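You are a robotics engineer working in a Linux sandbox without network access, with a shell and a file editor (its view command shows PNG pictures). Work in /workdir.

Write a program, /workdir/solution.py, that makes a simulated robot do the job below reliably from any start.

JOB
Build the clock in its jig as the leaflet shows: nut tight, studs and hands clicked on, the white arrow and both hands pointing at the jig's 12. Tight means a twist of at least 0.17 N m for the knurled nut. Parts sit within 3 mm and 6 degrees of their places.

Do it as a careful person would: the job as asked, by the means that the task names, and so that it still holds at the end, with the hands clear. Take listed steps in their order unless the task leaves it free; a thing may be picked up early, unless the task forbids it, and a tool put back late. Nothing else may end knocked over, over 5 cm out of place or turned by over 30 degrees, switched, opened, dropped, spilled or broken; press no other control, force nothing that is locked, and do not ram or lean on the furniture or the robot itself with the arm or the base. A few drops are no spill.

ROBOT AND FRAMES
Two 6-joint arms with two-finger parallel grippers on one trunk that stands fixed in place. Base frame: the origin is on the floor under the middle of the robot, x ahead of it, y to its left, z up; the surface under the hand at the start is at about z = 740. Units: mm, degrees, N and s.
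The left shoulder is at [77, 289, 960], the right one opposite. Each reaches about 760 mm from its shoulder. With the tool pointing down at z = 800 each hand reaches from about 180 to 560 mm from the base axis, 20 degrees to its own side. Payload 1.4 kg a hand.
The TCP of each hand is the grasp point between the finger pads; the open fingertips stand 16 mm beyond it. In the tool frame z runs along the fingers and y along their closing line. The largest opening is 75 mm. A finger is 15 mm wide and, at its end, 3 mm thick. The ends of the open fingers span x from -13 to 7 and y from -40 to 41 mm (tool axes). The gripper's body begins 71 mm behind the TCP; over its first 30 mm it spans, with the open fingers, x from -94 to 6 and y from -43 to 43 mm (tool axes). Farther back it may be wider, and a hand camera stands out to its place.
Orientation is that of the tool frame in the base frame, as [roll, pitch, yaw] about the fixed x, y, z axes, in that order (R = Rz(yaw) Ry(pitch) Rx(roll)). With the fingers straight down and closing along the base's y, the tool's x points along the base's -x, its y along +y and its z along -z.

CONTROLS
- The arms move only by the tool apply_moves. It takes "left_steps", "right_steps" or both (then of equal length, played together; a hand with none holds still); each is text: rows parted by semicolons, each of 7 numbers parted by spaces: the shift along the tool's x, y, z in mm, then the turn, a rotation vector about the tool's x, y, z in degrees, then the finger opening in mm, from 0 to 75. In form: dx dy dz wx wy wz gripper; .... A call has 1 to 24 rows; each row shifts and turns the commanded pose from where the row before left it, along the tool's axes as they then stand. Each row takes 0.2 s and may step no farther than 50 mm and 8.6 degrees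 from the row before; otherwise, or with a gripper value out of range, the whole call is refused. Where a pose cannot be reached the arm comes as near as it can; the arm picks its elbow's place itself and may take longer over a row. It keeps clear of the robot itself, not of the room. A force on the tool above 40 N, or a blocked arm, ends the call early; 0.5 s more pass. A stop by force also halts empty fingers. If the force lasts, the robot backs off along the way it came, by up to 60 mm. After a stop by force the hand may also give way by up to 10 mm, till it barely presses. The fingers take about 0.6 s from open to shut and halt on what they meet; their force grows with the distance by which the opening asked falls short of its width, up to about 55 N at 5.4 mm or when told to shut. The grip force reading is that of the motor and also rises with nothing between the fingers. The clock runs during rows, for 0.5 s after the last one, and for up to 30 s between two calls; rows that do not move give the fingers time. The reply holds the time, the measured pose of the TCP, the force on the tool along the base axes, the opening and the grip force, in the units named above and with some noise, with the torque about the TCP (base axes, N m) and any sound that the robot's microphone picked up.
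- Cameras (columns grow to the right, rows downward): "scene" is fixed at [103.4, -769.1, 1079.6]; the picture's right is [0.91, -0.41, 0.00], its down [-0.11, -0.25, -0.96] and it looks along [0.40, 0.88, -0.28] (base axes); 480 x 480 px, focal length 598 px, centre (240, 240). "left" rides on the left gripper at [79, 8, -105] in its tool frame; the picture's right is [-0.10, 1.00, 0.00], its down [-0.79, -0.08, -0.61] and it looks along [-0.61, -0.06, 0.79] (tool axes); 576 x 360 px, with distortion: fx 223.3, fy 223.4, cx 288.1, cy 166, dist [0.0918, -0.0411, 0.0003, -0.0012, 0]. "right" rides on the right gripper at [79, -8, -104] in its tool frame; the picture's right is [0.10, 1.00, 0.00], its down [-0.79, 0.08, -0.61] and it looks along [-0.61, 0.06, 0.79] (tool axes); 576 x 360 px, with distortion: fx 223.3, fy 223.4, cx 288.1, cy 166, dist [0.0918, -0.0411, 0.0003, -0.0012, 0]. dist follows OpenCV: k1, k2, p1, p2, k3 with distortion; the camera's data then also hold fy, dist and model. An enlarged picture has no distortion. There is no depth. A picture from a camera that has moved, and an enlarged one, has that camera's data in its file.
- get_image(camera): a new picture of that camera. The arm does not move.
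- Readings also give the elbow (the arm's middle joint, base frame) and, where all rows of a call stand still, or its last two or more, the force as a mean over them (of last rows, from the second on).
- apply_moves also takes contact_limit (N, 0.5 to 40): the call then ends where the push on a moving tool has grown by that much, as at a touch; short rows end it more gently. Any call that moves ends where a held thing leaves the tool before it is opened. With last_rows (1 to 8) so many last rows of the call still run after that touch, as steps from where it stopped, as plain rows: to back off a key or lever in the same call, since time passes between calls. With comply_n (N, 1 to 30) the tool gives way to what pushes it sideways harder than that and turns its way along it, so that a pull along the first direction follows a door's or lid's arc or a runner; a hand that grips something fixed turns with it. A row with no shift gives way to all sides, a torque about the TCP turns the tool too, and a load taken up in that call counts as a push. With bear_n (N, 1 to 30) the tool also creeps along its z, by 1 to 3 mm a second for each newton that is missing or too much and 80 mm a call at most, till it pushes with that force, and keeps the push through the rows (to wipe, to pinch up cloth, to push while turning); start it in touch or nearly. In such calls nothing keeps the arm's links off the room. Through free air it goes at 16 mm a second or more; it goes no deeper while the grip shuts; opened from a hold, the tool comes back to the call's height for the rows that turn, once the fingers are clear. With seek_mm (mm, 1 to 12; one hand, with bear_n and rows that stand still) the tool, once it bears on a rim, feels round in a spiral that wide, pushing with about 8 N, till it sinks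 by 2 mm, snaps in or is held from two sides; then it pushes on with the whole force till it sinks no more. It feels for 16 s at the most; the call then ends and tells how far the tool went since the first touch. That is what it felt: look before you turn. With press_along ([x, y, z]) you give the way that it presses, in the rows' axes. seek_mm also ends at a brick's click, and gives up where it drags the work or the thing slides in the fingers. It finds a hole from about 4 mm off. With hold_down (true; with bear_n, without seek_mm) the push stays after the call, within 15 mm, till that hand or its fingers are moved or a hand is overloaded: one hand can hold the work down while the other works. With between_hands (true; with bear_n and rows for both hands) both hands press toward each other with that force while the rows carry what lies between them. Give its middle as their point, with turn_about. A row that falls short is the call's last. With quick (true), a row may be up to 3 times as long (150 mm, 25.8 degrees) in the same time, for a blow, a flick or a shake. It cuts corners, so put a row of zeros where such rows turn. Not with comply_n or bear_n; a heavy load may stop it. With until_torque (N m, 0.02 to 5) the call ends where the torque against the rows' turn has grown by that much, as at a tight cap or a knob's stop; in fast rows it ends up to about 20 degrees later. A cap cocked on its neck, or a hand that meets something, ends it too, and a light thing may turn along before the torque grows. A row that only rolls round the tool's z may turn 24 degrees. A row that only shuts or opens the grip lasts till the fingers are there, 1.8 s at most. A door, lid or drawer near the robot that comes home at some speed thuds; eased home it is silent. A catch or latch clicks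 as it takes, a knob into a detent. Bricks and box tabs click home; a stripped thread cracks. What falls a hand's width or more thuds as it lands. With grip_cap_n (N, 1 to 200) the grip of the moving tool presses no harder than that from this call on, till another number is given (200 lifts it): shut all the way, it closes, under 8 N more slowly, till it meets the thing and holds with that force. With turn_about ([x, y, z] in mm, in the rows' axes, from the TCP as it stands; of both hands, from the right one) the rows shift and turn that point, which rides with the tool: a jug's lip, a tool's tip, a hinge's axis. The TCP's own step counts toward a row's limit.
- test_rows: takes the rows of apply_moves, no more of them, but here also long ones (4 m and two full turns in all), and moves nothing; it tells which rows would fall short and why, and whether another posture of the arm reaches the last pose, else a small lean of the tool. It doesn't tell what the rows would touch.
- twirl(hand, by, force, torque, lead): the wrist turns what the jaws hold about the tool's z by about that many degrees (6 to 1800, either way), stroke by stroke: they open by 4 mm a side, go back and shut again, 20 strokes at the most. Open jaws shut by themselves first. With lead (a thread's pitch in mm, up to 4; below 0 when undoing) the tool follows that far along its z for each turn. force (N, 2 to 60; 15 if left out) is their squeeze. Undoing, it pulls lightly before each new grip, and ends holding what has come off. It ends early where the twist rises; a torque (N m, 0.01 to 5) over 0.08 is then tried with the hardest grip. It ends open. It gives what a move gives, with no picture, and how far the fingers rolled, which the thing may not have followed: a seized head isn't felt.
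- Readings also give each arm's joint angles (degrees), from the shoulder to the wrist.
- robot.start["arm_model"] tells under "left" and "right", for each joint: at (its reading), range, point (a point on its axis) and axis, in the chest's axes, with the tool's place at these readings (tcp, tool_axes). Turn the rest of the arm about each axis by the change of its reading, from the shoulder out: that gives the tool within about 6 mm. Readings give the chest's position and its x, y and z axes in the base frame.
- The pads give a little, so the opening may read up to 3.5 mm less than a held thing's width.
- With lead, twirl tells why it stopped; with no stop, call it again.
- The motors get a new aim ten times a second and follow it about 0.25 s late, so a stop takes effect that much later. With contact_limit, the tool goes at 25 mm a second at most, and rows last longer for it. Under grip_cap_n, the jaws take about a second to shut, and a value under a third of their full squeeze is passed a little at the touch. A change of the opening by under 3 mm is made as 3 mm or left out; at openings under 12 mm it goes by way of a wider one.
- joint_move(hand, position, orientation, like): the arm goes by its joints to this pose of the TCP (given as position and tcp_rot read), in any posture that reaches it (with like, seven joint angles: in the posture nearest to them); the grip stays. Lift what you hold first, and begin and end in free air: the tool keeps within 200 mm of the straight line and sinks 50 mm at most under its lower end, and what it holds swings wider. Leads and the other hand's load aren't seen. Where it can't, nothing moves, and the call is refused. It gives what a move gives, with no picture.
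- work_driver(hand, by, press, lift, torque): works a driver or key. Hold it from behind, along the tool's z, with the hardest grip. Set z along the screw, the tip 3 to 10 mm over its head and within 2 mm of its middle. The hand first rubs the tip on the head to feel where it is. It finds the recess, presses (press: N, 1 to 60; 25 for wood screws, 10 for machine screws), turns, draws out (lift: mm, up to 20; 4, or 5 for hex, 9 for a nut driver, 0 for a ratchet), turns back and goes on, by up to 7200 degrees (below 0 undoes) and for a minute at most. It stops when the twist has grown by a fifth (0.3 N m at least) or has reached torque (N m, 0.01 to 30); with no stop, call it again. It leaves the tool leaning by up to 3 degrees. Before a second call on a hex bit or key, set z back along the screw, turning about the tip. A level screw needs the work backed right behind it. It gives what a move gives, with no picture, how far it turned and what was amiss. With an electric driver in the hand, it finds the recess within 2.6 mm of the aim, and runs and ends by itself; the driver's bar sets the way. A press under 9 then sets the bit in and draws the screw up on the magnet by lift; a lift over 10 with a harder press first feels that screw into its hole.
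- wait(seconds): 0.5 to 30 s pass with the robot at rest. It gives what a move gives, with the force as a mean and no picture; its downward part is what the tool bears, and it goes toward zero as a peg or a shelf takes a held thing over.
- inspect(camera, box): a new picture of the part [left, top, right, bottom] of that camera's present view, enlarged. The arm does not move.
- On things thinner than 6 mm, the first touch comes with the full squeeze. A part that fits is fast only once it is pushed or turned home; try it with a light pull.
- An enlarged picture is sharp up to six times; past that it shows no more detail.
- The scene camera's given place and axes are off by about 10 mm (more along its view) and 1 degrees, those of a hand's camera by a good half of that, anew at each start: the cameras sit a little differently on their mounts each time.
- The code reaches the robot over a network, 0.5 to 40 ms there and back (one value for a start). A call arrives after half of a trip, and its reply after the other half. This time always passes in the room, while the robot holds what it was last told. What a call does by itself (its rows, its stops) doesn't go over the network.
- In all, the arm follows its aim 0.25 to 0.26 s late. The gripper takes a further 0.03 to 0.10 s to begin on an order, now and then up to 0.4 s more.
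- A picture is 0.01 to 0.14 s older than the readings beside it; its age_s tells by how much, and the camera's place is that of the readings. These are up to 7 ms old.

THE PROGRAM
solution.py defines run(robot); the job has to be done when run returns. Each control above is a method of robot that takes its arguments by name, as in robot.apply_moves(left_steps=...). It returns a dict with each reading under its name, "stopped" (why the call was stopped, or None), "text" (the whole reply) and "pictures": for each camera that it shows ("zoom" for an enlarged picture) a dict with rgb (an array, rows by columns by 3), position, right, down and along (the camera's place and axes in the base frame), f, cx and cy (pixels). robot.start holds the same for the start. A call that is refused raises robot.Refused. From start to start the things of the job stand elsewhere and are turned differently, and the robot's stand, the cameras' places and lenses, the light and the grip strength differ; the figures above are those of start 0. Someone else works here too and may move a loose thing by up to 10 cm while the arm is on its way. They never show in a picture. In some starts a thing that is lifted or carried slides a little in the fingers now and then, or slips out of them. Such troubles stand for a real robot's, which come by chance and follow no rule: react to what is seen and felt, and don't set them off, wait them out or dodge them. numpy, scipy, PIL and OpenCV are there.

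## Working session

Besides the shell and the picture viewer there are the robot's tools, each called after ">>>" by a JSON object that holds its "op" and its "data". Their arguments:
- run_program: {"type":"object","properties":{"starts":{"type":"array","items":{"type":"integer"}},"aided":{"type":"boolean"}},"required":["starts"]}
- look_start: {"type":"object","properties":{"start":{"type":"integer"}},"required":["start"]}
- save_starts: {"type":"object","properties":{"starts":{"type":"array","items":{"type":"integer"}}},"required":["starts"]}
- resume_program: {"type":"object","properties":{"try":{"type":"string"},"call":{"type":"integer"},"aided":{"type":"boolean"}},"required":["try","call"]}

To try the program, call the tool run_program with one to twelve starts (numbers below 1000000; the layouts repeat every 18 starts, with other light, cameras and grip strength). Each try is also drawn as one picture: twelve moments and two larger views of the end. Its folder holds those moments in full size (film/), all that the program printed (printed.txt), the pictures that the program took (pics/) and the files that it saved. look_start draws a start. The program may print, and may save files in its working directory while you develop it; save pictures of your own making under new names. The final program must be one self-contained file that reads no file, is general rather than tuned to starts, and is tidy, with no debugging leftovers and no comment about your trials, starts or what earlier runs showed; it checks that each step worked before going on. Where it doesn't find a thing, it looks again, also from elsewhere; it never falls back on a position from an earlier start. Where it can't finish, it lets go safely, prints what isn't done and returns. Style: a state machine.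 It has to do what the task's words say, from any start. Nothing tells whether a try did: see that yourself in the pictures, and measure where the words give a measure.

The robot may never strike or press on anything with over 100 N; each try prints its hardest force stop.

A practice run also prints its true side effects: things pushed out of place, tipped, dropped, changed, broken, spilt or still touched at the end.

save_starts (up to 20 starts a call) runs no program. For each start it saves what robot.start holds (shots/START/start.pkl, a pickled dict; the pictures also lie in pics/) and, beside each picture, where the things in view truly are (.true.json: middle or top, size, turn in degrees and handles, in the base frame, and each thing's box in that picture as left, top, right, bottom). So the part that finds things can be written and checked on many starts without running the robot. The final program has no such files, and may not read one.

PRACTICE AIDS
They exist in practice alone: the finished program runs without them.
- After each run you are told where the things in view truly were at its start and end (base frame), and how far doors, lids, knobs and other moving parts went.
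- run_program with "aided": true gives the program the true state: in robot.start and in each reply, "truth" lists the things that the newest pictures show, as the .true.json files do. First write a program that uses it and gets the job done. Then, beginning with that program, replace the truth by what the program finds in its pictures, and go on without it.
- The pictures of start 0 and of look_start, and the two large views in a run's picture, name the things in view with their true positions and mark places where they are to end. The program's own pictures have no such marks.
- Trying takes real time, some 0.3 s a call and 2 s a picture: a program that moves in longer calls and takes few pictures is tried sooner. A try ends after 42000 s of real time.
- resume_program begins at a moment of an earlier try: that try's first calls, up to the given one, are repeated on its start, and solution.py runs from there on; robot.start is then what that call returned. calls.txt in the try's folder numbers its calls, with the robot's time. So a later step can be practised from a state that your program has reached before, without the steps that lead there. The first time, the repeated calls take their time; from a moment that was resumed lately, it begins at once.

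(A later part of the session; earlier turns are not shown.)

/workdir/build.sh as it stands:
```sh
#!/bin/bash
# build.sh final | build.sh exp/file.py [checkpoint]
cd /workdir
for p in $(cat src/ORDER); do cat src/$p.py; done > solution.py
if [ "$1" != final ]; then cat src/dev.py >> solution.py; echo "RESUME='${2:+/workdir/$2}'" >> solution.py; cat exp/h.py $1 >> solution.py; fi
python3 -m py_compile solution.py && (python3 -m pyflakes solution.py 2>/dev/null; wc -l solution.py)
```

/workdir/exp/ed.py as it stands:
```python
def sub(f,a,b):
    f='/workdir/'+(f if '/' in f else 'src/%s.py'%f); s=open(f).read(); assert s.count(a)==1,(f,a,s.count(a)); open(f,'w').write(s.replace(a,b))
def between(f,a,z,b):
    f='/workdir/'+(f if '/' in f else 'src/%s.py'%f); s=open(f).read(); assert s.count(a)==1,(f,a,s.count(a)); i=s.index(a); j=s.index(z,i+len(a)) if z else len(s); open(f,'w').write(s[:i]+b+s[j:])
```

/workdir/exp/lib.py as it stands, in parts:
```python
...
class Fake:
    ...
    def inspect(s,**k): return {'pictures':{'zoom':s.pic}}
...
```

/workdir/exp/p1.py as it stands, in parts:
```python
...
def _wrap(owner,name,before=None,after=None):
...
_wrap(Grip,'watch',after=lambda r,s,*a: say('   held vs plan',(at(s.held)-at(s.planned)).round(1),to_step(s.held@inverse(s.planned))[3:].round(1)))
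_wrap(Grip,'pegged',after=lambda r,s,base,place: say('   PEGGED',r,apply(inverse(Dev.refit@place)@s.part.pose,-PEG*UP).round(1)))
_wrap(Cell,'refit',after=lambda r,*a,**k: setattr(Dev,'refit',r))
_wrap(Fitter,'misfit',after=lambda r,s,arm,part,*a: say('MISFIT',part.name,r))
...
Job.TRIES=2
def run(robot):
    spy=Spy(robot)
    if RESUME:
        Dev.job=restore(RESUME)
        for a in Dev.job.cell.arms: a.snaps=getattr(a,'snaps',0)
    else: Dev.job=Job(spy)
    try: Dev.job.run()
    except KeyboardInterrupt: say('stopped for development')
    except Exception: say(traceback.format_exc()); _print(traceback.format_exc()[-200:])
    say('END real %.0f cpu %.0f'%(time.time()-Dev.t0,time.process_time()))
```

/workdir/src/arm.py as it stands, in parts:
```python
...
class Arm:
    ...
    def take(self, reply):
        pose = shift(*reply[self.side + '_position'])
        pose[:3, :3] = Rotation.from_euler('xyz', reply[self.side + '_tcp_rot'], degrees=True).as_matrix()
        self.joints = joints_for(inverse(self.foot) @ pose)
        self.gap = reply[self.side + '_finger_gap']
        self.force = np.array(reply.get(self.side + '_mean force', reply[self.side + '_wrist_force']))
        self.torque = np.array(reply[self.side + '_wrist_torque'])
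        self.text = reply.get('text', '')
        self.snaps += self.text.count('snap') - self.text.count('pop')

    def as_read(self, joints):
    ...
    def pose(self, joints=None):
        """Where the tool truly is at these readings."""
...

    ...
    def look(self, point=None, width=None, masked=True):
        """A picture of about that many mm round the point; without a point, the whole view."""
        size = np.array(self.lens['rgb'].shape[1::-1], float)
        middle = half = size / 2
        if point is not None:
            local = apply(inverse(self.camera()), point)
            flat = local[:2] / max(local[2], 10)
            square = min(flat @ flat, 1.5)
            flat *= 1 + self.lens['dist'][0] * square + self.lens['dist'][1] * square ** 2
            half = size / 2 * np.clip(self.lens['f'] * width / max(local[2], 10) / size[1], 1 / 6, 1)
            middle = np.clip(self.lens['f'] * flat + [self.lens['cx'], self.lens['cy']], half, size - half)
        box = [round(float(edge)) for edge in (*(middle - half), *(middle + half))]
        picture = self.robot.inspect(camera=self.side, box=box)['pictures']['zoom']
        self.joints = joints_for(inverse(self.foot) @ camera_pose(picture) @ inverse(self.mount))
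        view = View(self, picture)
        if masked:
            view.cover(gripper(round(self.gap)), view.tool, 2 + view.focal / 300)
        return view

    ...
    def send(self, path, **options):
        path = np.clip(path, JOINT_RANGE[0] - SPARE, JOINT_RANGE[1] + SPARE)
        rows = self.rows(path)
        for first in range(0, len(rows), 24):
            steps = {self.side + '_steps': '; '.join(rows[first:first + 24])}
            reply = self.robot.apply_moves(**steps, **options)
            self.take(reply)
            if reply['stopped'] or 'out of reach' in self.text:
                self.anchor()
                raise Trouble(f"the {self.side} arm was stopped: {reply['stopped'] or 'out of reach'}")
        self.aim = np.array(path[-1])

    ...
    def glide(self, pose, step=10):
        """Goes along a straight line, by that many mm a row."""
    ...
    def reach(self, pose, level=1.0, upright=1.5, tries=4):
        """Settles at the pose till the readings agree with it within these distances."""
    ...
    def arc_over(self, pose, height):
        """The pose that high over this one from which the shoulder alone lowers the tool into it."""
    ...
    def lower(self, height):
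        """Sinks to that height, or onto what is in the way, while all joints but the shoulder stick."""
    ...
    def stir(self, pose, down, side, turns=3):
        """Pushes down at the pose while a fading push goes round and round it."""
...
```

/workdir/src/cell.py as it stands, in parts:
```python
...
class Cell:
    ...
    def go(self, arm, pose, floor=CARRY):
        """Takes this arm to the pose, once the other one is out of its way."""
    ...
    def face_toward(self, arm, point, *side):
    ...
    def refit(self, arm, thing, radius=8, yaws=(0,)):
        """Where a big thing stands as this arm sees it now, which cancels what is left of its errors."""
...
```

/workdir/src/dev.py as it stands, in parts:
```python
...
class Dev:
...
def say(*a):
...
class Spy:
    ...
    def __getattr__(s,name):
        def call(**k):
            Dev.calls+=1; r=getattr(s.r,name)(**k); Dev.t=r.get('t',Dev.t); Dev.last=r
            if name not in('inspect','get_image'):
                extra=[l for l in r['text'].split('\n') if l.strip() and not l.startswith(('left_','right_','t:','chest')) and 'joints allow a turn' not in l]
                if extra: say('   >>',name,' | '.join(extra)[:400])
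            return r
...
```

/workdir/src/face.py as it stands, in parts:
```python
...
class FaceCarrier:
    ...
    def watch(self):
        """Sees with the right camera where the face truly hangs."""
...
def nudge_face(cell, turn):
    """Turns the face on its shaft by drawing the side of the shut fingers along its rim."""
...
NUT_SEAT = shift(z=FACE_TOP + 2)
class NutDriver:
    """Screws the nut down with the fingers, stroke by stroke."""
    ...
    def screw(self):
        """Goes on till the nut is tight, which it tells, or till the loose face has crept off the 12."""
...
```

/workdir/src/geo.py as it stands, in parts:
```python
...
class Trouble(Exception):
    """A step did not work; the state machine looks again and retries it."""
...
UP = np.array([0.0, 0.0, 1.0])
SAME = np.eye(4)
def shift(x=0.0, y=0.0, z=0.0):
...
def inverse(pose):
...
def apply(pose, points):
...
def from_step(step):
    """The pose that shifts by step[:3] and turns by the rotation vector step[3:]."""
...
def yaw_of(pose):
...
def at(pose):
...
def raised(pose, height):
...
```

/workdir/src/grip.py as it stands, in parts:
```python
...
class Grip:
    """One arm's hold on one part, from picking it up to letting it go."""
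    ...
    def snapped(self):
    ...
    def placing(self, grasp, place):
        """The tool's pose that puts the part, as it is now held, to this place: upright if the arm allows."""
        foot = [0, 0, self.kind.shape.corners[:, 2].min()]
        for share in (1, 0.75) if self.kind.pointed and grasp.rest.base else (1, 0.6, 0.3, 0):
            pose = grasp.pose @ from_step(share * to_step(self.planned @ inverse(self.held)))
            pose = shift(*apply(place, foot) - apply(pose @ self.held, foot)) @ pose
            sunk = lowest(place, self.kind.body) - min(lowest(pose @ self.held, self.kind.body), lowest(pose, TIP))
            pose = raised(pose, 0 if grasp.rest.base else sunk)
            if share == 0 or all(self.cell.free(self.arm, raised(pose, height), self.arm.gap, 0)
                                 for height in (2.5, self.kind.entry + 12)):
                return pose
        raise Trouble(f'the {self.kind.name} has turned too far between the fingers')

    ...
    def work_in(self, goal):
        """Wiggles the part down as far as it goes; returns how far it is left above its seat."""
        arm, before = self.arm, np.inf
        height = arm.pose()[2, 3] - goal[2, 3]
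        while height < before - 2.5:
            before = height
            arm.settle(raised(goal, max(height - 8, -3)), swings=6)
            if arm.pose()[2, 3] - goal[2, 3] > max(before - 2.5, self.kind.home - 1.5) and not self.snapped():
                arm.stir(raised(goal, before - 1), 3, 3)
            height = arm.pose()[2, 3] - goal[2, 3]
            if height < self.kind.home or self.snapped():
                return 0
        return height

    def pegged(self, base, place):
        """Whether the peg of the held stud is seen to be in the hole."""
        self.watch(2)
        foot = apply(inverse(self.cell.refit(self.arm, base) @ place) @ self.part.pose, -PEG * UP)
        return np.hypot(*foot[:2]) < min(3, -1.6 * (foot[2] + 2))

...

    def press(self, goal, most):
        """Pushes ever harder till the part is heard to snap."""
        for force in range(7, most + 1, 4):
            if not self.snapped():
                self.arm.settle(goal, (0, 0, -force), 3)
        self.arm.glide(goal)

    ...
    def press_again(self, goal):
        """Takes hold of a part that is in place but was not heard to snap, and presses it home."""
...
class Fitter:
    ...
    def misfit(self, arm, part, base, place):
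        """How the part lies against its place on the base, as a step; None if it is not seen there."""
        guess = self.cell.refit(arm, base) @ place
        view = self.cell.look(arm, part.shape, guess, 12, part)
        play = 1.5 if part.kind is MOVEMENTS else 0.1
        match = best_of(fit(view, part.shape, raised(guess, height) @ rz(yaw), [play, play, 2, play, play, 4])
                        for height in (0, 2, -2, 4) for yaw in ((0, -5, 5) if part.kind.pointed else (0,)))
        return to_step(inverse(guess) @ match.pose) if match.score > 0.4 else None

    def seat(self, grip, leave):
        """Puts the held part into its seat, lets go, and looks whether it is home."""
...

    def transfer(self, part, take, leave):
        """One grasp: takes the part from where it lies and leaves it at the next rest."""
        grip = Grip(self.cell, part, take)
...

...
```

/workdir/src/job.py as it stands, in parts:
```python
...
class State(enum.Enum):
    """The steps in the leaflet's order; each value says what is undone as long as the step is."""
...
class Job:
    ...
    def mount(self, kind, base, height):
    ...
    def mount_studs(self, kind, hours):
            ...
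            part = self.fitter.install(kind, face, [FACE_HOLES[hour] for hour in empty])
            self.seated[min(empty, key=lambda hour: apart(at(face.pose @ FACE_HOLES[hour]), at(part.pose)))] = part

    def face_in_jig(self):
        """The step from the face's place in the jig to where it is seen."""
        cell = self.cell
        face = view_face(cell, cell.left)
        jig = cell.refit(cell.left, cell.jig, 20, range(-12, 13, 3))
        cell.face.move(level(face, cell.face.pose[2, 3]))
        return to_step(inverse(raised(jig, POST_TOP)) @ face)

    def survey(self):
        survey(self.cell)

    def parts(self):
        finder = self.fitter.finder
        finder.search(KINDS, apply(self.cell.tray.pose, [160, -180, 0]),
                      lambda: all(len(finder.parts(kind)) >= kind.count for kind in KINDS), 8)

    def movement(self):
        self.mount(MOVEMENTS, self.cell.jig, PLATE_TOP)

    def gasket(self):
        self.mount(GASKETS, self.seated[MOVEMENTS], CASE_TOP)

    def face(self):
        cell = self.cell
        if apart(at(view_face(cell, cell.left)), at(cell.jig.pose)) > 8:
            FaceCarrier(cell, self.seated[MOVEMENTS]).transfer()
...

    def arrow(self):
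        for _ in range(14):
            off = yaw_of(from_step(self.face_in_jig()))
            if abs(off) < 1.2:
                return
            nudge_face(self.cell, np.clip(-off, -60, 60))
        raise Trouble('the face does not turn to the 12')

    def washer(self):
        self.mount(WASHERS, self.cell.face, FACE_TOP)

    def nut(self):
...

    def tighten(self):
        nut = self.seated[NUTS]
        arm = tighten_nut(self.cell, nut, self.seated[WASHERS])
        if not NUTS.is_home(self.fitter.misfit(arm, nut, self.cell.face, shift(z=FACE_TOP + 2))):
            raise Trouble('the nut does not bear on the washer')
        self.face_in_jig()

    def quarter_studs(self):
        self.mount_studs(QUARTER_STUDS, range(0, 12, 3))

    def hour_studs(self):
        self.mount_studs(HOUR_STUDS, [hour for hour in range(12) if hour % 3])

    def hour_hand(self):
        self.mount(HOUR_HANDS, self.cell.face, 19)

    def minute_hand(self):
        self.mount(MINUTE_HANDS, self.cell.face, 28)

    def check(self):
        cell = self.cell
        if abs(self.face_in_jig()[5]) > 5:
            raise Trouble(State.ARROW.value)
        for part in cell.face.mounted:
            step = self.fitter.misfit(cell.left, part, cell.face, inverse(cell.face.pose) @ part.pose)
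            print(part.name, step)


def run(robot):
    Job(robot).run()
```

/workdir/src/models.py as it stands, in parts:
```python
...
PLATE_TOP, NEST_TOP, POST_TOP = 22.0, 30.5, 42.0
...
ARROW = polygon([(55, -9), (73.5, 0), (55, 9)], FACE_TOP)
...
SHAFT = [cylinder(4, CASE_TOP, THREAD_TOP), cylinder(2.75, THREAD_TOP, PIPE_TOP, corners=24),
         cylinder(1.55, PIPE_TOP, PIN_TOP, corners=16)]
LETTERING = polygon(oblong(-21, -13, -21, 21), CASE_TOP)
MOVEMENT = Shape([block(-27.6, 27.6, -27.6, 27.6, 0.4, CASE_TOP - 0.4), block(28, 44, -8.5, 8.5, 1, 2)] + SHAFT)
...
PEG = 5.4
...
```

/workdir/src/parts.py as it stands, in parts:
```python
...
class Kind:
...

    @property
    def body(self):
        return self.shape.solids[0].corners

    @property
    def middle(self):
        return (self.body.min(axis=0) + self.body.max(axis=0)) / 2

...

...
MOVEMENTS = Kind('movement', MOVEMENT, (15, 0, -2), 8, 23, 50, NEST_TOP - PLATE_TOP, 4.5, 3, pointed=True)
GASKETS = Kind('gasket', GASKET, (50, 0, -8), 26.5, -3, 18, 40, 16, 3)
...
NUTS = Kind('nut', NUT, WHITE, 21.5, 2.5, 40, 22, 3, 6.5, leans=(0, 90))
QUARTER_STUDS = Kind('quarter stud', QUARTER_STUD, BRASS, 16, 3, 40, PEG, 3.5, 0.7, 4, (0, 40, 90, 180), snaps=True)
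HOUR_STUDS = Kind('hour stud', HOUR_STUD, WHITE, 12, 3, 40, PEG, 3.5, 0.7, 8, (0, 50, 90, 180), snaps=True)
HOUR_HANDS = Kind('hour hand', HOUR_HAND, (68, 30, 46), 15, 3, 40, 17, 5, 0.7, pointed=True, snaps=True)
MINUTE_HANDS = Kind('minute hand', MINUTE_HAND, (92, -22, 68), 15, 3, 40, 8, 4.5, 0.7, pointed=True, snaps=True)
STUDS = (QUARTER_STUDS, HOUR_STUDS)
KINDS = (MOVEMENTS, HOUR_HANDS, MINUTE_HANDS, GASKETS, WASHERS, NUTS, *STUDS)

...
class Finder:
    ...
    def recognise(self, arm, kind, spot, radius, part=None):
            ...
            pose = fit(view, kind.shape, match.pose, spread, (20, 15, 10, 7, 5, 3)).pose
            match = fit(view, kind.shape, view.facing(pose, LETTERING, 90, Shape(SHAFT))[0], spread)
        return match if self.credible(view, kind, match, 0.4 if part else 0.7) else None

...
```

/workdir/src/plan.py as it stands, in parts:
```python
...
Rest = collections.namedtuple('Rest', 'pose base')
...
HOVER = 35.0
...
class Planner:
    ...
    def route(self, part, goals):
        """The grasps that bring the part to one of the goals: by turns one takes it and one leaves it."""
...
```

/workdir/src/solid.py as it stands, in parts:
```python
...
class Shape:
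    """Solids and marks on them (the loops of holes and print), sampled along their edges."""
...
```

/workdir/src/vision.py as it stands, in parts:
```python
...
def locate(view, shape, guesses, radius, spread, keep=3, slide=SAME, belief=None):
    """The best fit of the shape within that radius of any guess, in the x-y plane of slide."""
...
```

```bash
cd /workdir && cat > /tmp/e2.py <<'EOF'
exec(open('/workdir/exp/ed.py').read())
between('grip','    def pegged(self, base, place):','    def press(self, goal, most):','''    def feel_in(self, goal, base, place):
        """Stirs a part that has landed near its hole or pin; tells whether it is then seen to be on."""
        arm, kind = self.arm, self.kind
        stirs, side, near = (1, 2.5, 5) if kind in STUDS else (4, 1.2, 2.3)
        for left in range(stirs, -1, -1):
            self.watch(2)
            seen = inverse(self.cell.refit(arm, base) @ place) @ self.part.pose
            off = np.hypot(*apply(seen, kind.foot)[:2])
            if self.snapped() or off < min(3, 1.6 * (kind.home - seen[2, 3])):
                return self.snapped() or not kind.pointed or abs(yaw_of(seen)) < 2.5
            if off > near or not left:
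                return False
            arm.stir(raised(goal, max(arm.pose()[2, 3] - goal[2, 3], 3)), 2.7, side)

    def play(self, face):
        """How far the tip of the shaft is seen to lean off the middle of the face."""
        guess = face @ shift(z=PLATE_TOP - POST_TOP - 1)
        view = self.cell.look(self.arm, SPINDLE, guess, 0, self.cell.jig.mounted[0])
        match = locate(view, SPINDLE, [guess], 2.5, [1, 1, 0.5, 0.1, 0.1, 0.1])
        return shift(*at(inverse(guess) @ match.pose)[:2]) if match.score > 0.5 and match.seen > 0.15 else SAME

    def insert(self, grasp):
        """Brings the part into its hole or onto the shaft, by eye and then by feel."""
        arm, kind, base = self.arm, self.kind, grasp.rest.base
        middle = inverse(base.pose) @ grasp.rest.pose
        self.cell.go(arm, raised(grasp.pose, kind.entry + 25))
        goal, lead = grasp.pose, 4 * kind.slides
        for _ in range(9):
            arm.reach(raised(goal, kind.entry + 11 + 3 * (kind in HANDS)), tries=1)
            self.watch()
            frame = self.cell.refit(arm, base)
            place = self.play(frame) @ middle if kind in HANDS else middle
            goal = self.placing(grasp, frame @ place)
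            arm.reach(arm.arc_over(raised(goal, kind.entry - lead), 7 + lead), 0.8, 3, 2)
            if kind.snaps:
                arm.lower(goal[2, 3] + kind.entry - (7 if kind in STUDS else 5))
                if self.feel_in(goal, base, place):
                    return goal
            else:
                arm.lower(goal[2, 3] + kind.entry - 3 - lead)
                if self.work_in(goal) <= (kind.entry - 5) * kind.slides:
                    return goal
            arm.glide(raised(arm.pose(), goal[2, 3] + kind.entry + 8 - arm.pose()[2, 3]), 5)
        raise Trouble(f'the {kind.name} does not find its place on the {base.name}')

''')
sub('grip','''        foot = [0, 0, self.kind.shape.corners[:, 2].min()]
''','')
sub('grip','''apply(place, foot) - apply(pose @ self.held, foot))''','''apply(place, self.kind.foot) - apply(pose @ self.held, self.kind.foot))''')
sub('grip',''' and not self.snapped():
                arm.stir(raised(goal, before - 1), 3, 3)''',''':
                arm.stir(raised(goal, before - 1), 3, 3)''')
sub('grip','''            if height < self.kind.home or self.snapped():''','''            if height < self.kind.home:''')
sub('grip','''        play = 1.5 if part.kind is MOVEMENTS else 0.1
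''','''        play = 1.5 if part.kind.pointed else 0.1
''')
sub('grip','''    def transfer(self, part, take, leave):''','''    def press_home(self, part, base):
        """Presses once more on a part that is in its seat."""
        for grasp in self.planner.route(part, [Rest(part.pose, base)])[-1:]:
            grasp.arm.opening = part.kind.opening
            self.cell.go(grasp.arm, raised(grasp.pose, HOVER))
            place = inverse(base.pose) @ grasp.pose
            Grip(self.cell, part, grasp).press_again(self.cell.refit(grasp.arm, base) @ place)

    def transfer(self, part, take, leave):''')
sub('parts','''    @property
    def slides(self):''','''    @property
    def foot(self):
        return self.shape.corners[:, 2].min() * UP

    @property
    def slides(self):''')
sub('parts','15, 3, 40, 17, 5, 0.7','15, 3, 40, 16, 5, 0.7')
sub('parts','15, 3, 40, 8, 4.5, 0.7','15, 3, 40, 7, 4.5, 0.7')
sub('parts','''STUDS = (QUARTER_STUDS, HOUR_STUDS)
KINDS = (MOVEMENTS, HOUR_HANDS, MINUTE_HANDS, GASKETS''','''STUDS, HANDS = (QUARTER_STUDS, HOUR_STUDS), (HOUR_HANDS, MINUTE_HANDS)
KINDS = (MOVEMENTS, *HANDS, GASKETS''')
sub('parts','Shape(SHAFT))','SPINDLE)')
sub('models','''LETTERING = ''','''SPINDLE = Shape(SHAFT, spacing=0.8)
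LETTERING = ''')
sub('arm','''        self.text = reply.get('text', '')
        self.snaps += self.text.count('snap') - self.text.count('pop')
''','''        self.listen(reply)

    def listen(self, reply):
        """Counts the parts that are heard to snap in, less those that pop out again."""
        self.snaps += reply.get('text', '').count('snap') - reply.get('text', '').count('pop')
        return reply
''')
sub('arm',"""self.robot.inspect(camera=self.side, box=box)['pictures']""","""self.listen(self.robot.inspect(camera=self.side, box=box))['pictures']""")
sub('arm',"""'out of reach' in self.text:""","""'out of reach' in reply['text']:""")
between('job','    def arrow(self):','    def washer(self):','''    def arrow(self):
        """Leaves the arrow a little short of the 12, as the nut draws the face along."""
        for _ in range(10):
            short = yaw_of(from_step(self.face_in_jig())) - 1.5
            if abs(short) < 1.3:
                return
            nudge_face(self.cell, -np.clip(1.1 * short + np.sign(short), -60, 60))
        if abs(self.face_in_jig()[5]) > 5:
            raise Trouble('the face does not turn to the 12')

''')
between('job','    def tighten(self):','    def quarter_studs(self):','''    def tighten(self):
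        for _ in range(10):
            driver = NutDriver(self.cell, self.seated[NUTS])
            if driver.screw():
                step = self.fitter.misfit(driver.arm, driver.nut, self.cell.face, NUT_SEAT)
                if step is None or step[2] < 2:
                    return
            self.arrow()
        raise Trouble('the nut does not get tight')

''')
between('job','    def hour_hand(self):','def run(robot):','''    def hour_hand(self):
        self.mount(HOUR_HANDS, self.cell.face, 19)
        self.make_fast()

    def minute_hand(self):
        self.mount(MINUTE_HANDS, self.cell.face, 28)
        self.make_fast()

    def check(self):
        turn = self.face_in_jig()[5]
        if abs(turn) > 6:
            raise Trouble(State.ARROW.value)
        for part, step in self.clicked_parts():
            if step is None:
                raise Trouble(f'a {part.name} is not seen in its place')
            if part.kind.pointed and abs(turn + yaw_of(inverse(self.cell.face.pose) @ part.pose) + step[5]) > 6:
                raise Trouble(f'the {part.name} does not point at the 12')


''')
sub('job','''at(part.pose)))] = part
''','''at(part.pose)))] = part
        self.make_fast()

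    def clicked_parts(self):
        """The studs and hands on the clock, each with how it is seen to lie against its seat."""
        cell = self.cell
        steps = {part: None for part in cell.face.mounted if part.kind.snaps}
        for turn in (0, 60, -60):
            if unseen := [part for part, step in steps.items() if step is None]:
                cell.face_toward(cell.left, at(cell.face.pose), 260, turn, 10)
            for part in unseen:
                steps[part] = self.fitter.misfit(cell.left, part, cell.face, inverse(cell.face.pose) @ part.pose)
        return steps.items()

    def make_fast(self):
        """If a part has been heard to pop loose, presses the parts home again, the highest first."""
        face = self.cell.face

        def loose():
            return sum(part.kind.snaps for part in face.mounted) > sum(arm.snaps for arm in self.cell.arms)

        if loose():
            heights = {part: step[2] for part, step in self.clicked_parts() if step is not None}
            for part in sorted(heights, key=heights.get, reverse=True):
                if loose():
                    self.fitter.press_home(part, face)
''')
sub('exp/p1.py','''_wrap(Grip,'pegged',after=lambda r,s,base,place: say('   PEGGED',r,apply(inverse(Dev.refit@place)@s.part.pose,-PEG*UP).round(1)))
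_wrap(Cell,'refit',after=lambda r,*a,**k: setattr(Dev,'refit',r))''','''def _rf(r,*a,**k):
    f=sys._getframe(2)
    if f.f_code.co_name=='feel_in':
        L=f.f_locals; e=inverse(r@L['place'])@L['self'].part.pose; say('   SEEN',np.r_[apply(e,L['kind'].foot)[:2],e[2,3]].round(1),'y%.1f'%yaw_of(e) if L['kind'].pointed else '')
_wrap(Cell,'refit',after=_rf)
_wrap(Grip,'feel_in',after=lambda r,s,*a: say('   FELT',s.kind.name,r))
_wrap(Grip,'play',after=lambda r,s,*a: say('   play',at(r).round(1)))
_wrap(NutDriver,'turn',after=lambda r,s,p,**k: say('   TURN',len(p),r,s.arm.torque[2]))
_wrap(Job,'face_in_jig',after=lambda r,s: say('   INJIG',r.round(1)))''')
EOF
python3 /tmp/e2.py && sed -i "s/and 'joints allow a turn' not in l\]/and 'joints allow a turn' not in l and not l.startswith('stops so far')]/" src/dev.py && echo -n > exp/SKIP && cat exp/STOP && ./build.sh exp/p1.py
```

```text
NONE
2254 solution.py
```

>>> {"op": "run_program", "data": {"starts": [0,1,2,3,4,5,6,7,8]}}

```text
start 0: the program ran to its end; ended at 2629 s after 1645 calls; force stops 0; side effects: none; picture: runs/055_start0/film.png
truly, at the start (base frame, mm): clock jig middle [518.0, 140.0, 764.0], turned -90.0 degrees; clock movement middle [444.0, -337.0, 772.0], turned 74.0 degrees; rubber gasket middle [413.0, -263.0, 759.0], turned -90.0 degrees; poured clock face middle [497.0, 480.0, 782.0], turned -72.0 degrees; brass washer middle [348.0, -262.0, 758.0], turned -90.0 degrees; knurled nut middle [593.0, -168.0, 754.0], turned 44.0 degrees; quarter stud middle [289.0, -68.0, 748.0], turned 93.0 degrees; hour stud middle [377.0, -119.0, 759.0], turned -90.0 degrees; hour stud middle [420.0, -163.0, 759.0], turned -90.0 degrees; quarter stud middle [273.0, -215.0,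 748.0], turned -90.0 degrees; hour stud middle [405.0, 12.0, 746.0], turned -23.0 degrees; hour stud middle [281.0, -110.0, 746.0], turned -115.0 degrees; quarter stud middle [376.0, -163.0, 759.0], turned -90.0 degrees; hour stud middle [457.0, -185.0, 755.0], turned -107.0 degrees; hour stud middle [398.0, -35.0, 748.0], turned 133.0 degrees; quarter stud middle [453.0, -126.0, 757.0], turned -123.0 degrees
truly, at the end (base frame, mm): clock jig middle [518.0, 140.0, 764.0], turned -90.0 degrees; clock movement middle [515.0, 141.0, 790.0], turned -90.0 degrees; rubber gasket middle [508.0, 140.0, 780.0], turned -25.0 degrees; poured clock face middle [508.0, 141.0, 785.0], turned -89.0 degrees; brass washer middle [507.0, 140.0, 789.0], turned -65.0 degrees; knurled nut middle [507.0, 141.0, 795.0], turned 77.0 degrees; quarter stud middle [592.0, 142.0, 790.0], turned 115.0 degrees; hour stud middle [434.0, 181.0, 790.0], turned -31.0 degrees; hour stud middle [548.0, 214.0, 790.0], turned -50.0 degrees; quarter stud middle [424.0, 139.0, 790.0], turned 10.0 degrees; hour stud middle [464.0, 213.0, 790.0], turned 85.0 degrees; hour stud middle [580.0, 184.0, 790.0], turned -34.0 degrees; quarter stud middle [509.0, 57.0, 790.0], turned -59.0 degrees; hour stud middle [551.0, 69.0, 790.0], turned 115.0 degrees; hour stud middle [334.0, -72.0, 759.0], turned -11.0 degrees; quarter stud middle [506.0, 225.0, 790.0], turned -82.0 degrees

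start 1: the program ran to its end; ended at 2426 s after 1669 calls; force stops 0; side effects: none; picture: runs/055_start1/film.png
truly, at the start (base frame, mm): clock jig middle [468.0, 240.0, 764.0], turned -90.0 degrees; clock movement middle [483.0, -4.0, 777.0], turned 82.0 degrees; rubber gasket middle [339.0, -152.0, 759.0], turned -93.0 degrees; poured clock face middle [382.0, 568.0, 782.0], turned -63.0 degrees; brass washer middle [274.0, -149.0, 758.0], turned -93.0 degrees; knurled nut middle [494.0, -60.0, 754.0], turned -93.0 degrees; quarter stud middle [225.0, 30.0, 748.0], turned -152.0 degrees; hour stud middle [308.0, -7.0, 759.0], turned -93.0 degrees; hour stud middle [377.0, -73.0, 755.0], turned -114.0 degrees; quarter stud middle [260.0, -92.0, 759.0], turned -93.0 degrees; hour stud middle [406.0, 101.0, 746.0], turned 48.0 degrees; hour stud middle [264.0, -5.0, 759.0], turned -93.0 degrees; quarter stud middle [306.0, -51.0, 759.0], turned -93.0 degrees; hour stud middle [348.0, -97.0, 759.0], turned -93.0 degrees; hour stud middle [265.0, 215.0, 746.0], turned -177.0 degrees; quarter stud middle [386.0, -25.0, 757.0], turned -42.0 degrees
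truly, at the end (base frame, mm): clock jig middle [468.0, 240.0, 764.0], turned -90.0 degrees; clock movement middle [466.0, 240.0, 790.0], turned -90.0 degrees; rubber gasket middle [457.0, 240.0, 780.0], turned -45.0 degrees; poured clock face middle [458.0, 241.0, 785.0], turned -92.0 degrees; brass washer middle [457.0, 241.0, 789.0], turned -77.0 degrees; knurled nut middle [458.0, 240.0, 795.0], turned -99.0 degrees; quarter stud middle [374.0, 244.0, 790.0], turned -79.0 degrees; hour stud middle [418.0, 315.0, 790.0], turned -47.0 degrees; hour stud middle [247.0, -77.0, 763.0], turned -106.0 degrees; quarter stud middle [461.0, 325.0, 790.0], turned -24.0 degrees; hour stud middle [532.0, 280.0, 790.0], turned -61.0 degrees; hour stud middle [413.0, 170.0, 790.0], turned -55.0 degrees; quarter stud middle [455.0, 157.0, 790.0], turned -116.0 degrees; hour stud middle [387.0, 286.0, 790.0], turned -38.0 degrees; hour stud middle [383.0, 202.0, 790.0], turned -113.0 degrees; quarter stud middle [542.0, 238.0, 790.0], turned -7.0 degrees

start 2: the program ran to its end; ended at 2793 s after 1813 calls; force stops 0; side effects: none; picture: runs/055_start2/film.png
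truly, at the start (base frame, mm): clock jig middle [618.0, 190.0, 764.0], turned -90.0 degrees; clock movement middle [643.0, -68.0, 777.0], turned 95.0 degrees; rubber gasket middle [501.0, -222.0, 759.0], turned -89.0 degrees; poured clock face middle [565.0, 448.0, 782.0], turned -63.0 degrees; brass washer middle [436.0, -224.0, 758.0], turned -89.0 degrees; knurled nut middle [618.0, -127.0, 754.0], turned -92.0 degrees; quarter stud middle [384.0, 54.0, 748.0], turned 173.0 degrees; hour stud middle [460.0, -79.0, 759.0], turned -89.0 degrees; hour stud middle [541.0, -120.0, 755.0], turned -26.0 degrees; quarter stud middle [376.0, -180.0, 748.0], turned 94.0 degrees; hour stud middle [577.0, 53.0, 746.0], turned 90.0 degrees; hour stud middle [378.0, -85.0, 746.0], turned 168.0 degrees; quarter stud middle [461.0, -123.0, 759.0], turned -89.0 degrees; hour stud middle [506.0, -166.0, 759.0], turned -89.0 degrees; hour stud middle [532.0, 40.0, 746.0], turned 98.0 degrees; quarter stud middle [504.0, -78.0, 759.0], turned -89.0 degrees
truly, at the end (base frame, mm): clock jig middle [618.0, 190.0, 764.0], turned -90.0 degrees; clock movement middle [615.0, 190.0, 790.0], turned -90.0 degrees; rubber gasket middle [607.0, 189.0, 780.0], turned -42.0 degrees; poured clock face middle [607.0, 190.0, 785.0], turned -89.0 degrees; brass washer middle [608.0, 190.0, 789.0], turned 7.0 degrees; knurled nut middle [607.0, 190.0, 795.0], turned -53.0 degrees; quarter stud middle [523.0, 188.0, 790.0], turned -158.0 degrees; hour stud middle [651.0, 118.0, 790.0], turned 152.0 degrees; quarter stud middle [691.0, 192.0, 790.0], turned -144.0 degrees; hour stud middle [678.0, 234.0, 790.0], turned -151.0 degrees; quarter stud middle [609.0, 106.0, 790.0], turned -60.0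 degrees; quarter stud middle [605.0, 274.0, 790.0], turned -48.0 degrees; hour stud middle [681.0, 150.0, 790.0], turned -154.0 degrees; hour stud middle [567.0, 116.0, 790.0], turned -55.0 degrees; hour hand middle [422.0, 37.0, 744.0], turned -177.0 degrees; minute hand middle [597.0, -227.0, 761.0], turned -89.0 degrees

start 3: the program ran to its end; ended at 2788 s after 1796 calls; force stops 0; side effects: none; picture: runs/055_start3/film.png
truly, at the start (base frame, mm): clock jig middle [502.0, 119.0, 764.0], turned 83.0 degrees; clock movement middle [532.0, -76.0, 775.0], turned -104.0 degrees; rubber gasket middle [403.0, -310.0, 759.0], turned -90.0 degrees; poured clock face middle [452.0, 440.0, 782.0], turned -78.0 degrees; brass washer middle [338.0, -310.0, 758.0], turned -90.0 degrees; knurled nut middle [558.0, -238.0, 754.0], turned 44.0 degrees; quarter stud middle [267.0, -135.0, 748.0], turned 123.0 degrees; hour stud middle [365.0, -166.0, 759.0], turned -90.0 degrees; hour stud middle [462.0, -220.0, 755.0], turned 136.0 degrees; quarter stud middle [263.0, -262.0, 748.0], turned 178.0 degrees; hour stud middle [399.0, -19.0, 746.0], turned -95.0 degrees; hour stud middle [321.0, -166.0, 759.0], turned -90.0 degrees; quarter stud middle [365.0, -210.0, 759.0], turned -90.0 degrees; hour stud middle [438.0, -264.0, 755.0], turned 23.0 degrees; hour stud middle [330.0, 42.0, 746.0], turned -173.0 degrees; quarter stud middle [435.0, -161.0, 757.0], turned -175.0 degrees
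truly, at the end (base frame, mm): clock jig middle [502.0, 119.0, 764.0], turned 83.0 degrees; clock movement middle [503.0, 119.0, 790.0], turned 83.0 degrees; rubber gasket middle [511.0, 117.0, 780.0], turned -56.0 degrees; poured clock face middle [512.0, 118.0, 785.0], turned 86.0 degrees; brass washer middle [511.0, 118.0, 789.0], turned -55.0 degrees; quarter stud middle [518.0, 202.0, 790.0], turned 171.0 degrees; hour stud middle [436.0, 81.0, 790.0], turned -73.0 degrees; hour stud middle [442.0, 165.0, 790.0], turned 117.0 degrees; quarter stud middle [505.0, 34.0, 790.0], turned -80.0 degrees; hour stud middle [399.0, -19.0, 746.0], turned -95.0 degrees; hour stud middle [475.0, 194.0, 790.0], turned -41.0 degrees; quarter stud middle [428.0, 124.0, 790.0], turned -65.0 degrees; hour stud middle [312.0, -127.0, 765.0], turned 68.0 degrees; hour stud middle [559.0, 187.0, 790.0], turned 109.0 degrees; quarter stud middle [596.0, 111.0, 790.0], turned -140.0 degrees; hour stud middle [588.0, 154.0, 790.0], turned 71.0 degrees

start 4: the program ran to its end; ended at 3335 s after 2115 calls; force stops 0; side effects: none; picture: runs/055_start4/film.png
truly, at the start (base frame, mm): clock jig middle [416.0, 202.0, 764.0], turned 103.0 degrees; clock movement middle [423.0, -307.0, 768.0], turned 62.0 degrees; rubber gasket middle [353.0, -210.0, 759.0], turned -90.0 degrees; poured clock face middle [410.0, 512.0, 782.0], turned -64.0 degrees; brass washer middle [288.0, -210.0, 758.0], turned -90.0 degrees; knurled nut middle [471.0, -123.0, 754.0], turned 25.0 degrees; quarter stud middle [260.0, 39.0, 748.0], turned 84.0 degrees; hour stud middle [315.0, -66.0, 759.0], turned -90.0 degrees; hour stud middle [401.0, -136.0, 755.0], turned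 83.0 degrees; quarter stud middle [271.0, -154.0, 759.0], turned -90.0 degrees; hour stud middle [360.0, 41.0, 746.0], turned -86.0 degrees; hour stud middle [224.0, -24.0, 746.0], turned 43.0 degrees; quarter stud middle [315.0, -110.0, 759.0], turned -90.0 degrees; hour stud middle [359.0, -154.0, 759.0], turned -90.0 degrees; hour stud middle [314.0, 10.0, 755.0], turned 50.0 degrees; quarter stud middle [390.0, -82.0, 757.0], turned 50.0 degrees
truly, at the end (base frame, mm): clock jig middle [416.0, 201.0, 764.0], turned 103.0 degrees; clock movement middle [418.0, 202.0, 790.0], turned 104.0 degrees; rubber gasket middle [425.0, 204.0, 780.0], turned -74.0 degrees; poured clock face middle [426.0, 204.0, 785.0], turned 104.0 degrees; brass washer middle [426.0, 204.0, 789.0], turned 36.0 degrees; knurled nut middle [426.0, 204.0, 795.0], turned 37.0 degrees; quarter stud middle [447.0, 123.0, 790.0], turned 127.0 degrees; hour stud middle [507.0, 181.0, 790.0], turned -47.0 degrees; hour stud middle [366.0, 145.0, 790.0], turned 60.0 degrees; quarter stud middle [406.0, 285.0, 790.0], turned -32.0 degrees; hour stud middle [368.0, 264.0, 790.0], turned 172.0 degrees; hour stud middle [449.0, 285.0, 790.0], turned 64.0 degrees; quarter stud middle [345.0, 183.0, 790.0], turned -56.0 degrees; hour stud middle [486.0, 263.0, 790.0], turned -33.0 degrees; hour stud middle [271.0, -108.0, 759.0], turned 101.0 degrees; quarter stud middle [508.0, 225.0, 790.0], turned 83.0 degrees

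start 5: the program ran to its end; ended at 3464 s after 2166 calls; force stops 0; side effects: none; picture: runs/055_start5/film.png
truly, at the start (base frame, mm): clock jig middle [618.0, 190.0, 764.0], turned -90.0 degrees; clock movement middle [541.0, -349.0, 768.0], turned 165.0 degrees; rubber gasket middle [503.0, -210.0, 759.0], turned -90.0 degrees; poured clock face middle [544.0, 514.0, 782.0], turned -55.0 degrees; brass washer middle [438.0, -210.0, 758.0], turned -90.0 degrees; knurled nut middle [621.0, -121.0, 754.0], turned -31.0 degrees; quarter stud middle [370.0, -28.0, 748.0], turned -65.0 degrees; hour stud middle [465.0, -66.0, 759.0], turned -90.0 degrees; hour stud middle [544.0, -122.0, 755.0], turned -175.0 degrees; quarter stud middle [378.0, -169.0, 748.0], turned 176.0 degrees; hour stud middle [446.0, 108.0, 746.0], turned -171.0 degrees; hour stud middle [362.0, -67.0, 746.0], turned -92.0 degrees; quarter stud middle [465.0, -110.0, 759.0], turned -90.0 degrees; hour stud middle [509.0, -154.0, 759.0], turned -90.0 degrees; hour stud middle [482.0, 52.0, 746.0], turned -68.0 degrees; quarter stud middle [509.0, -66.0, 759.0], turned -90.0 degrees
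truly, at the end (base frame, mm): clock jig middle [618.0, 190.0, 764.0], turned -90.0 degrees; clock movement middle [615.0, 191.0, 790.0], turned -90.0 degrees; rubber gasket middle [608.0, 190.0, 780.0], turned -36.0 degrees; poured clock face middle [608.0, 190.0, 785.0], turned -90.0 degrees; brass washer middle [607.0, 191.0, 789.0], turned -73.0 degrees; knurled nut middle [607.0, 191.0, 795.0], turned 5.0 degrees; quarter stud middle [692.0, 190.0, 790.0], turned 16.0 degrees; hour stud middle [566.0, 263.0, 790.0], turned -54.0 degrees; hour stud middle [420.0, -153.0, 765.0], turned 106.0 degrees; quarter stud middle [524.0, 191.0, 790.0], turned -145.0 degrees; hour stud middle [565.0, 118.0, 790.0], turned 131.0 degrees; hour stud middle [535.0, 149.0, 790.0], turned 130.0 degrees; quarter stud middle [608.0, 274.0, 790.0], turned -46.0 degrees; hour stud middle [535.0, 233.0, 790.0], turned -32.0 degrees; hour stud middle [649.0, 118.0, 790.0], turned -39.0 degrees; quarter stud middle [607.0, 106.0, 790.0], turned -69.0 degrees

start 6: the program ran to its end; ended at 2445 s after 1674 calls; force stops 0; side effects: none; picture: runs/055_start6/film.png
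truly, at the start (base frame, mm): clock jig middle [544.0, 144.0, 764.0], turned -92.0 degrees; clock movement middle [594.0, -334.0, 768.0], turned 103.0 degrees; rubber gasket middle [415.0, -212.0, 759.0], turned -89.0 degrees; poured clock face middle [437.0, 551.0, 782.0], turned -55.0 degrees; brass washer middle [350.0, -213.0, 758.0], turned -89.0 degrees; knurled nut middle [515.0, -126.0, 754.0], turned 57.0 degrees; quarter stud middle [294.0, 81.0, 748.0], turned 30.0 degrees; hour stud middle [375.0, -69.0, 759.0], turned -89.0 degrees; hour stud middle [420.0, -112.0, 759.0], turned -89.0 degrees; quarter stud middle [333.0, -157.0, 759.0], turned -89.0 degrees; hour stud middle [276.0, -53.0, 746.0], turned 41.0 degrees; quarter stud middle [376.0, -113.0, 759.0], turned -89.0 degrees; hour stud middle [421.0, -156.0, 759.0], turned -89.0 degrees; hour stud middle [375.0, -25.0, 759.0], turned -89.0 degrees; quarter stud middle [419.0, -68.0, 759.0], turned -89.0 degrees; hour stud middle [269.0, -126.0, 746.0], turned 2.0 degrees
truly, at the end (base frame, mm): clock jig middle [544.0, 144.0, 764.0], turned -92.0 degrees; clock movement middle [542.0, 144.0, 790.0], turned -92.0 degrees; rubber gasket middle [534.0, 145.0, 780.0], turned -55.0 degrees; poured clock face middle [534.0, 145.0, 785.0], turned -94.0 degrees; brass washer middle [534.0, 144.0, 789.0], turned -172.0 degrees; knurled nut middle [534.0, 145.0, 795.0], turned 58.0 degrees; quarter stud middle [450.0, 150.0, 790.0], turned 46.0 degrees; hour stud middle [464.0, 191.0, 790.0], turned -54.0 degrees; hour stud middle [581.0, 215.0, 790.0], turned -55.0 degrees; quarter stud middle [618.0, 139.0, 790.0], turned -44.0 degrees; hour stud middle [325.0, -162.0, 765.0], turned 47.0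 degrees; hour stud middle [571.0, 69.0, 790.0], turned 58.0 degrees; quarter stud middle [529.0, 61.0, 790.0], turned -66.0 degrees; hour stud middle [459.0, 107.0, 790.0], turned -64.0 degrees; hour stud middle [497.0, 220.0, 790.0], turned -63.0 degrees; quarter stud middle [540.0, 228.0, 790.0], turned -55.0 degrees

start 7: the program ran to its end; ended at 4393 s after 2867 calls; force stops 0; side effects: none; picture: runs/055_start7/film.png
truly, at the start (base frame, mm): clock jig middle [568.0, 190.0, 764.0], turned -90.0 degrees; clock movement middle [621.0, -38.0, 777.0], turned 65.0 degrees; rubber gasket middle [453.0, -210.0, 759.0], turned -90.0 degrees; poured clock face middle [545.0, 525.0, 782.0], turned -59.0 degrees; brass washer middle [388.0, -210.0, 758.0], turned -90.0 degrees; knurled nut middle [603.0, -110.0, 754.0], turned -90.0 degrees; quarter stud middle [350.0, 29.0, 748.0], turned -1.0 degrees; hour stud middle [415.0, -66.0, 759.0], turned -90.0 degrees; hour stud middle [459.0, -110.0, 759.0], turned -90.0 degrees; quarter stud middle [371.0, -154.0, 759.0], turned -90.0 degrees; hour stud middle [482.0, 61.0, 746.0], turned -86.0 degrees; hour stud middle [324.0, -65.0, 746.0], turned -111.0 degrees; quarter stud middle [415.0, -110.0, 759.0], turned -90.0 degrees; hour stud middle [459.0, -154.0, 759.0], turned -90.0 degrees; hour stud middle [365.0, 69.0, 746.0], turned 138.0 degrees; quarter stud middle [459.0, -66.0, 759.0], turned -90.0 degrees
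truly, at the end (base frame, mm): clock jig middle [567.0, 189.0, 764.0], turned -90.0 degrees; clock movement middle [565.0, 189.0, 790.0], turned -90.0 degrees; rubber gasket middle [556.0, 190.0, 780.0], turned -46.0 degrees; poured clock face middle [557.0, 190.0, 785.0], turned -91.0 degrees; brass washer middle [556.0, 190.0, 789.0], turned -93.0 degrees; knurled nut middle [557.0, 190.0, 795.0], turned -75.0 degrees; quarter stud middle [641.0, 188.0, 790.0], turned 92.0 degrees; hour stud middle [517.0, 263.0, 790.0], turned -47.0 degrees; hour stud middle [449.0, -108.0, 765.0], turned -107.0 degrees; quarter stud middle [555.0, 106.0, 790.0], turned -61.0 degrees; hour stud middle [598.0, 116.0, 790.0], turned 12.0 degrees; hour stud middle [631.0, 230.0, 790.0], turned 125.0 degrees; quarter stud middle [559.0, 273.0, 790.0], turned -44.0 degrees; hour stud middle [514.0, 118.0, 790.0], turned -67.0 degrees; hour stud middle [484.0, 149.0, 790.0], turned 54.0 degrees; quarter stud middle [473.0, 191.0, 790.0], turned -61.0 degrees

start 8: the program ran to its end; ended at 3522 s after 2545 calls; force stops 0; side effects: none; picture: runs/055_start8/film.png
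truly, at the start (base frame, mm): clock jig middle [432.0, 262.0, 764.0], turned -8.0 degrees; clock movement middle [488.0, 43.0, 777.0], turned -161.0 degrees; rubber gasket middle [360.0, -147.0, 759.0], turned -91.0 degrees; poured clock face middle [429.0, 561.0, 782.0], turned -71.0 degrees; brass washer middle [295.0, -145.0, 758.0], turned -91.0 degrees; knurled nut middle [512.0, -50.0, 754.0], turned -91.0 degrees; quarter stud middle [255.0, 89.0, 748.0], turned -144.0 degrees; hour stud middle [325.0, -2.0, 759.0], turned -91.0 degrees; hour stud middle [368.0, -47.0, 759.0], turned -91.0 degrees; quarter stud middle [222.0, -91.0, 748.0], turned 146.0 degrees; hour stud middle [429.0, 94.0, 748.0], turned 95.0 degrees; hour stud middle [209.0, 41.0, 746.0], turned 78.0 degrees; quarter stud middle [324.0, -46.0, 759.0], turned -91.0 degrees; hour stud middle [383.0, -119.0, 755.0], turned -178.0 degrees; hour stud middle [325.0, 42.0, 759.0], turned -91.0 degrees; quarter stud middle [412.0, -31.0, 757.0], turned -42.0 degrees
truly, at the end (base frame, mm): clock jig middle [431.0, 262.0, 764.0], turned -8.0 degrees; clock movement middle [431.0, 260.0, 790.0], turned -8.0 degrees; rubber gasket middle [431.0, 253.0, 780.0], turned -49.0 degrees; poured clock face middle [431.0, 253.0, 785.0], turned -4.0 degrees; brass washer middle [431.0, 253.0, 789.0], turned -78.0 degrees; knurled nut middle [430.0, 252.0, 795.0], turned -70.0 degrees; quarter stud middle [425.0, 169.0, 790.0], turned -104.0 degrees; hour stud middle [355.0, 216.0, 790.0], turned -54.0 degrees; hour stud middle [394.0, 328.0, 790.0], turned -31.0 degrees; quarter stud middle [437.0, 336.0, 790.0], turned -179.0 degrees; hour stud middle [355.0, 299.0, 796.0], turned 132.0 degrees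; hour stud middle [506.0, 289.0, 790.0], turned 133.0 degrees; quarter stud middle [515.0, 247.0, 790.0], turned -48.0 degrees; hour stud middle [383.0, -119.0, 755.0], turned -178.0 degrees; hour stud middle [478.0, 322.0, 790.0], turned -47.0 degrees; quarter stud middle [347.0, 258.0, 790.0], turned -7.0 degrees
```

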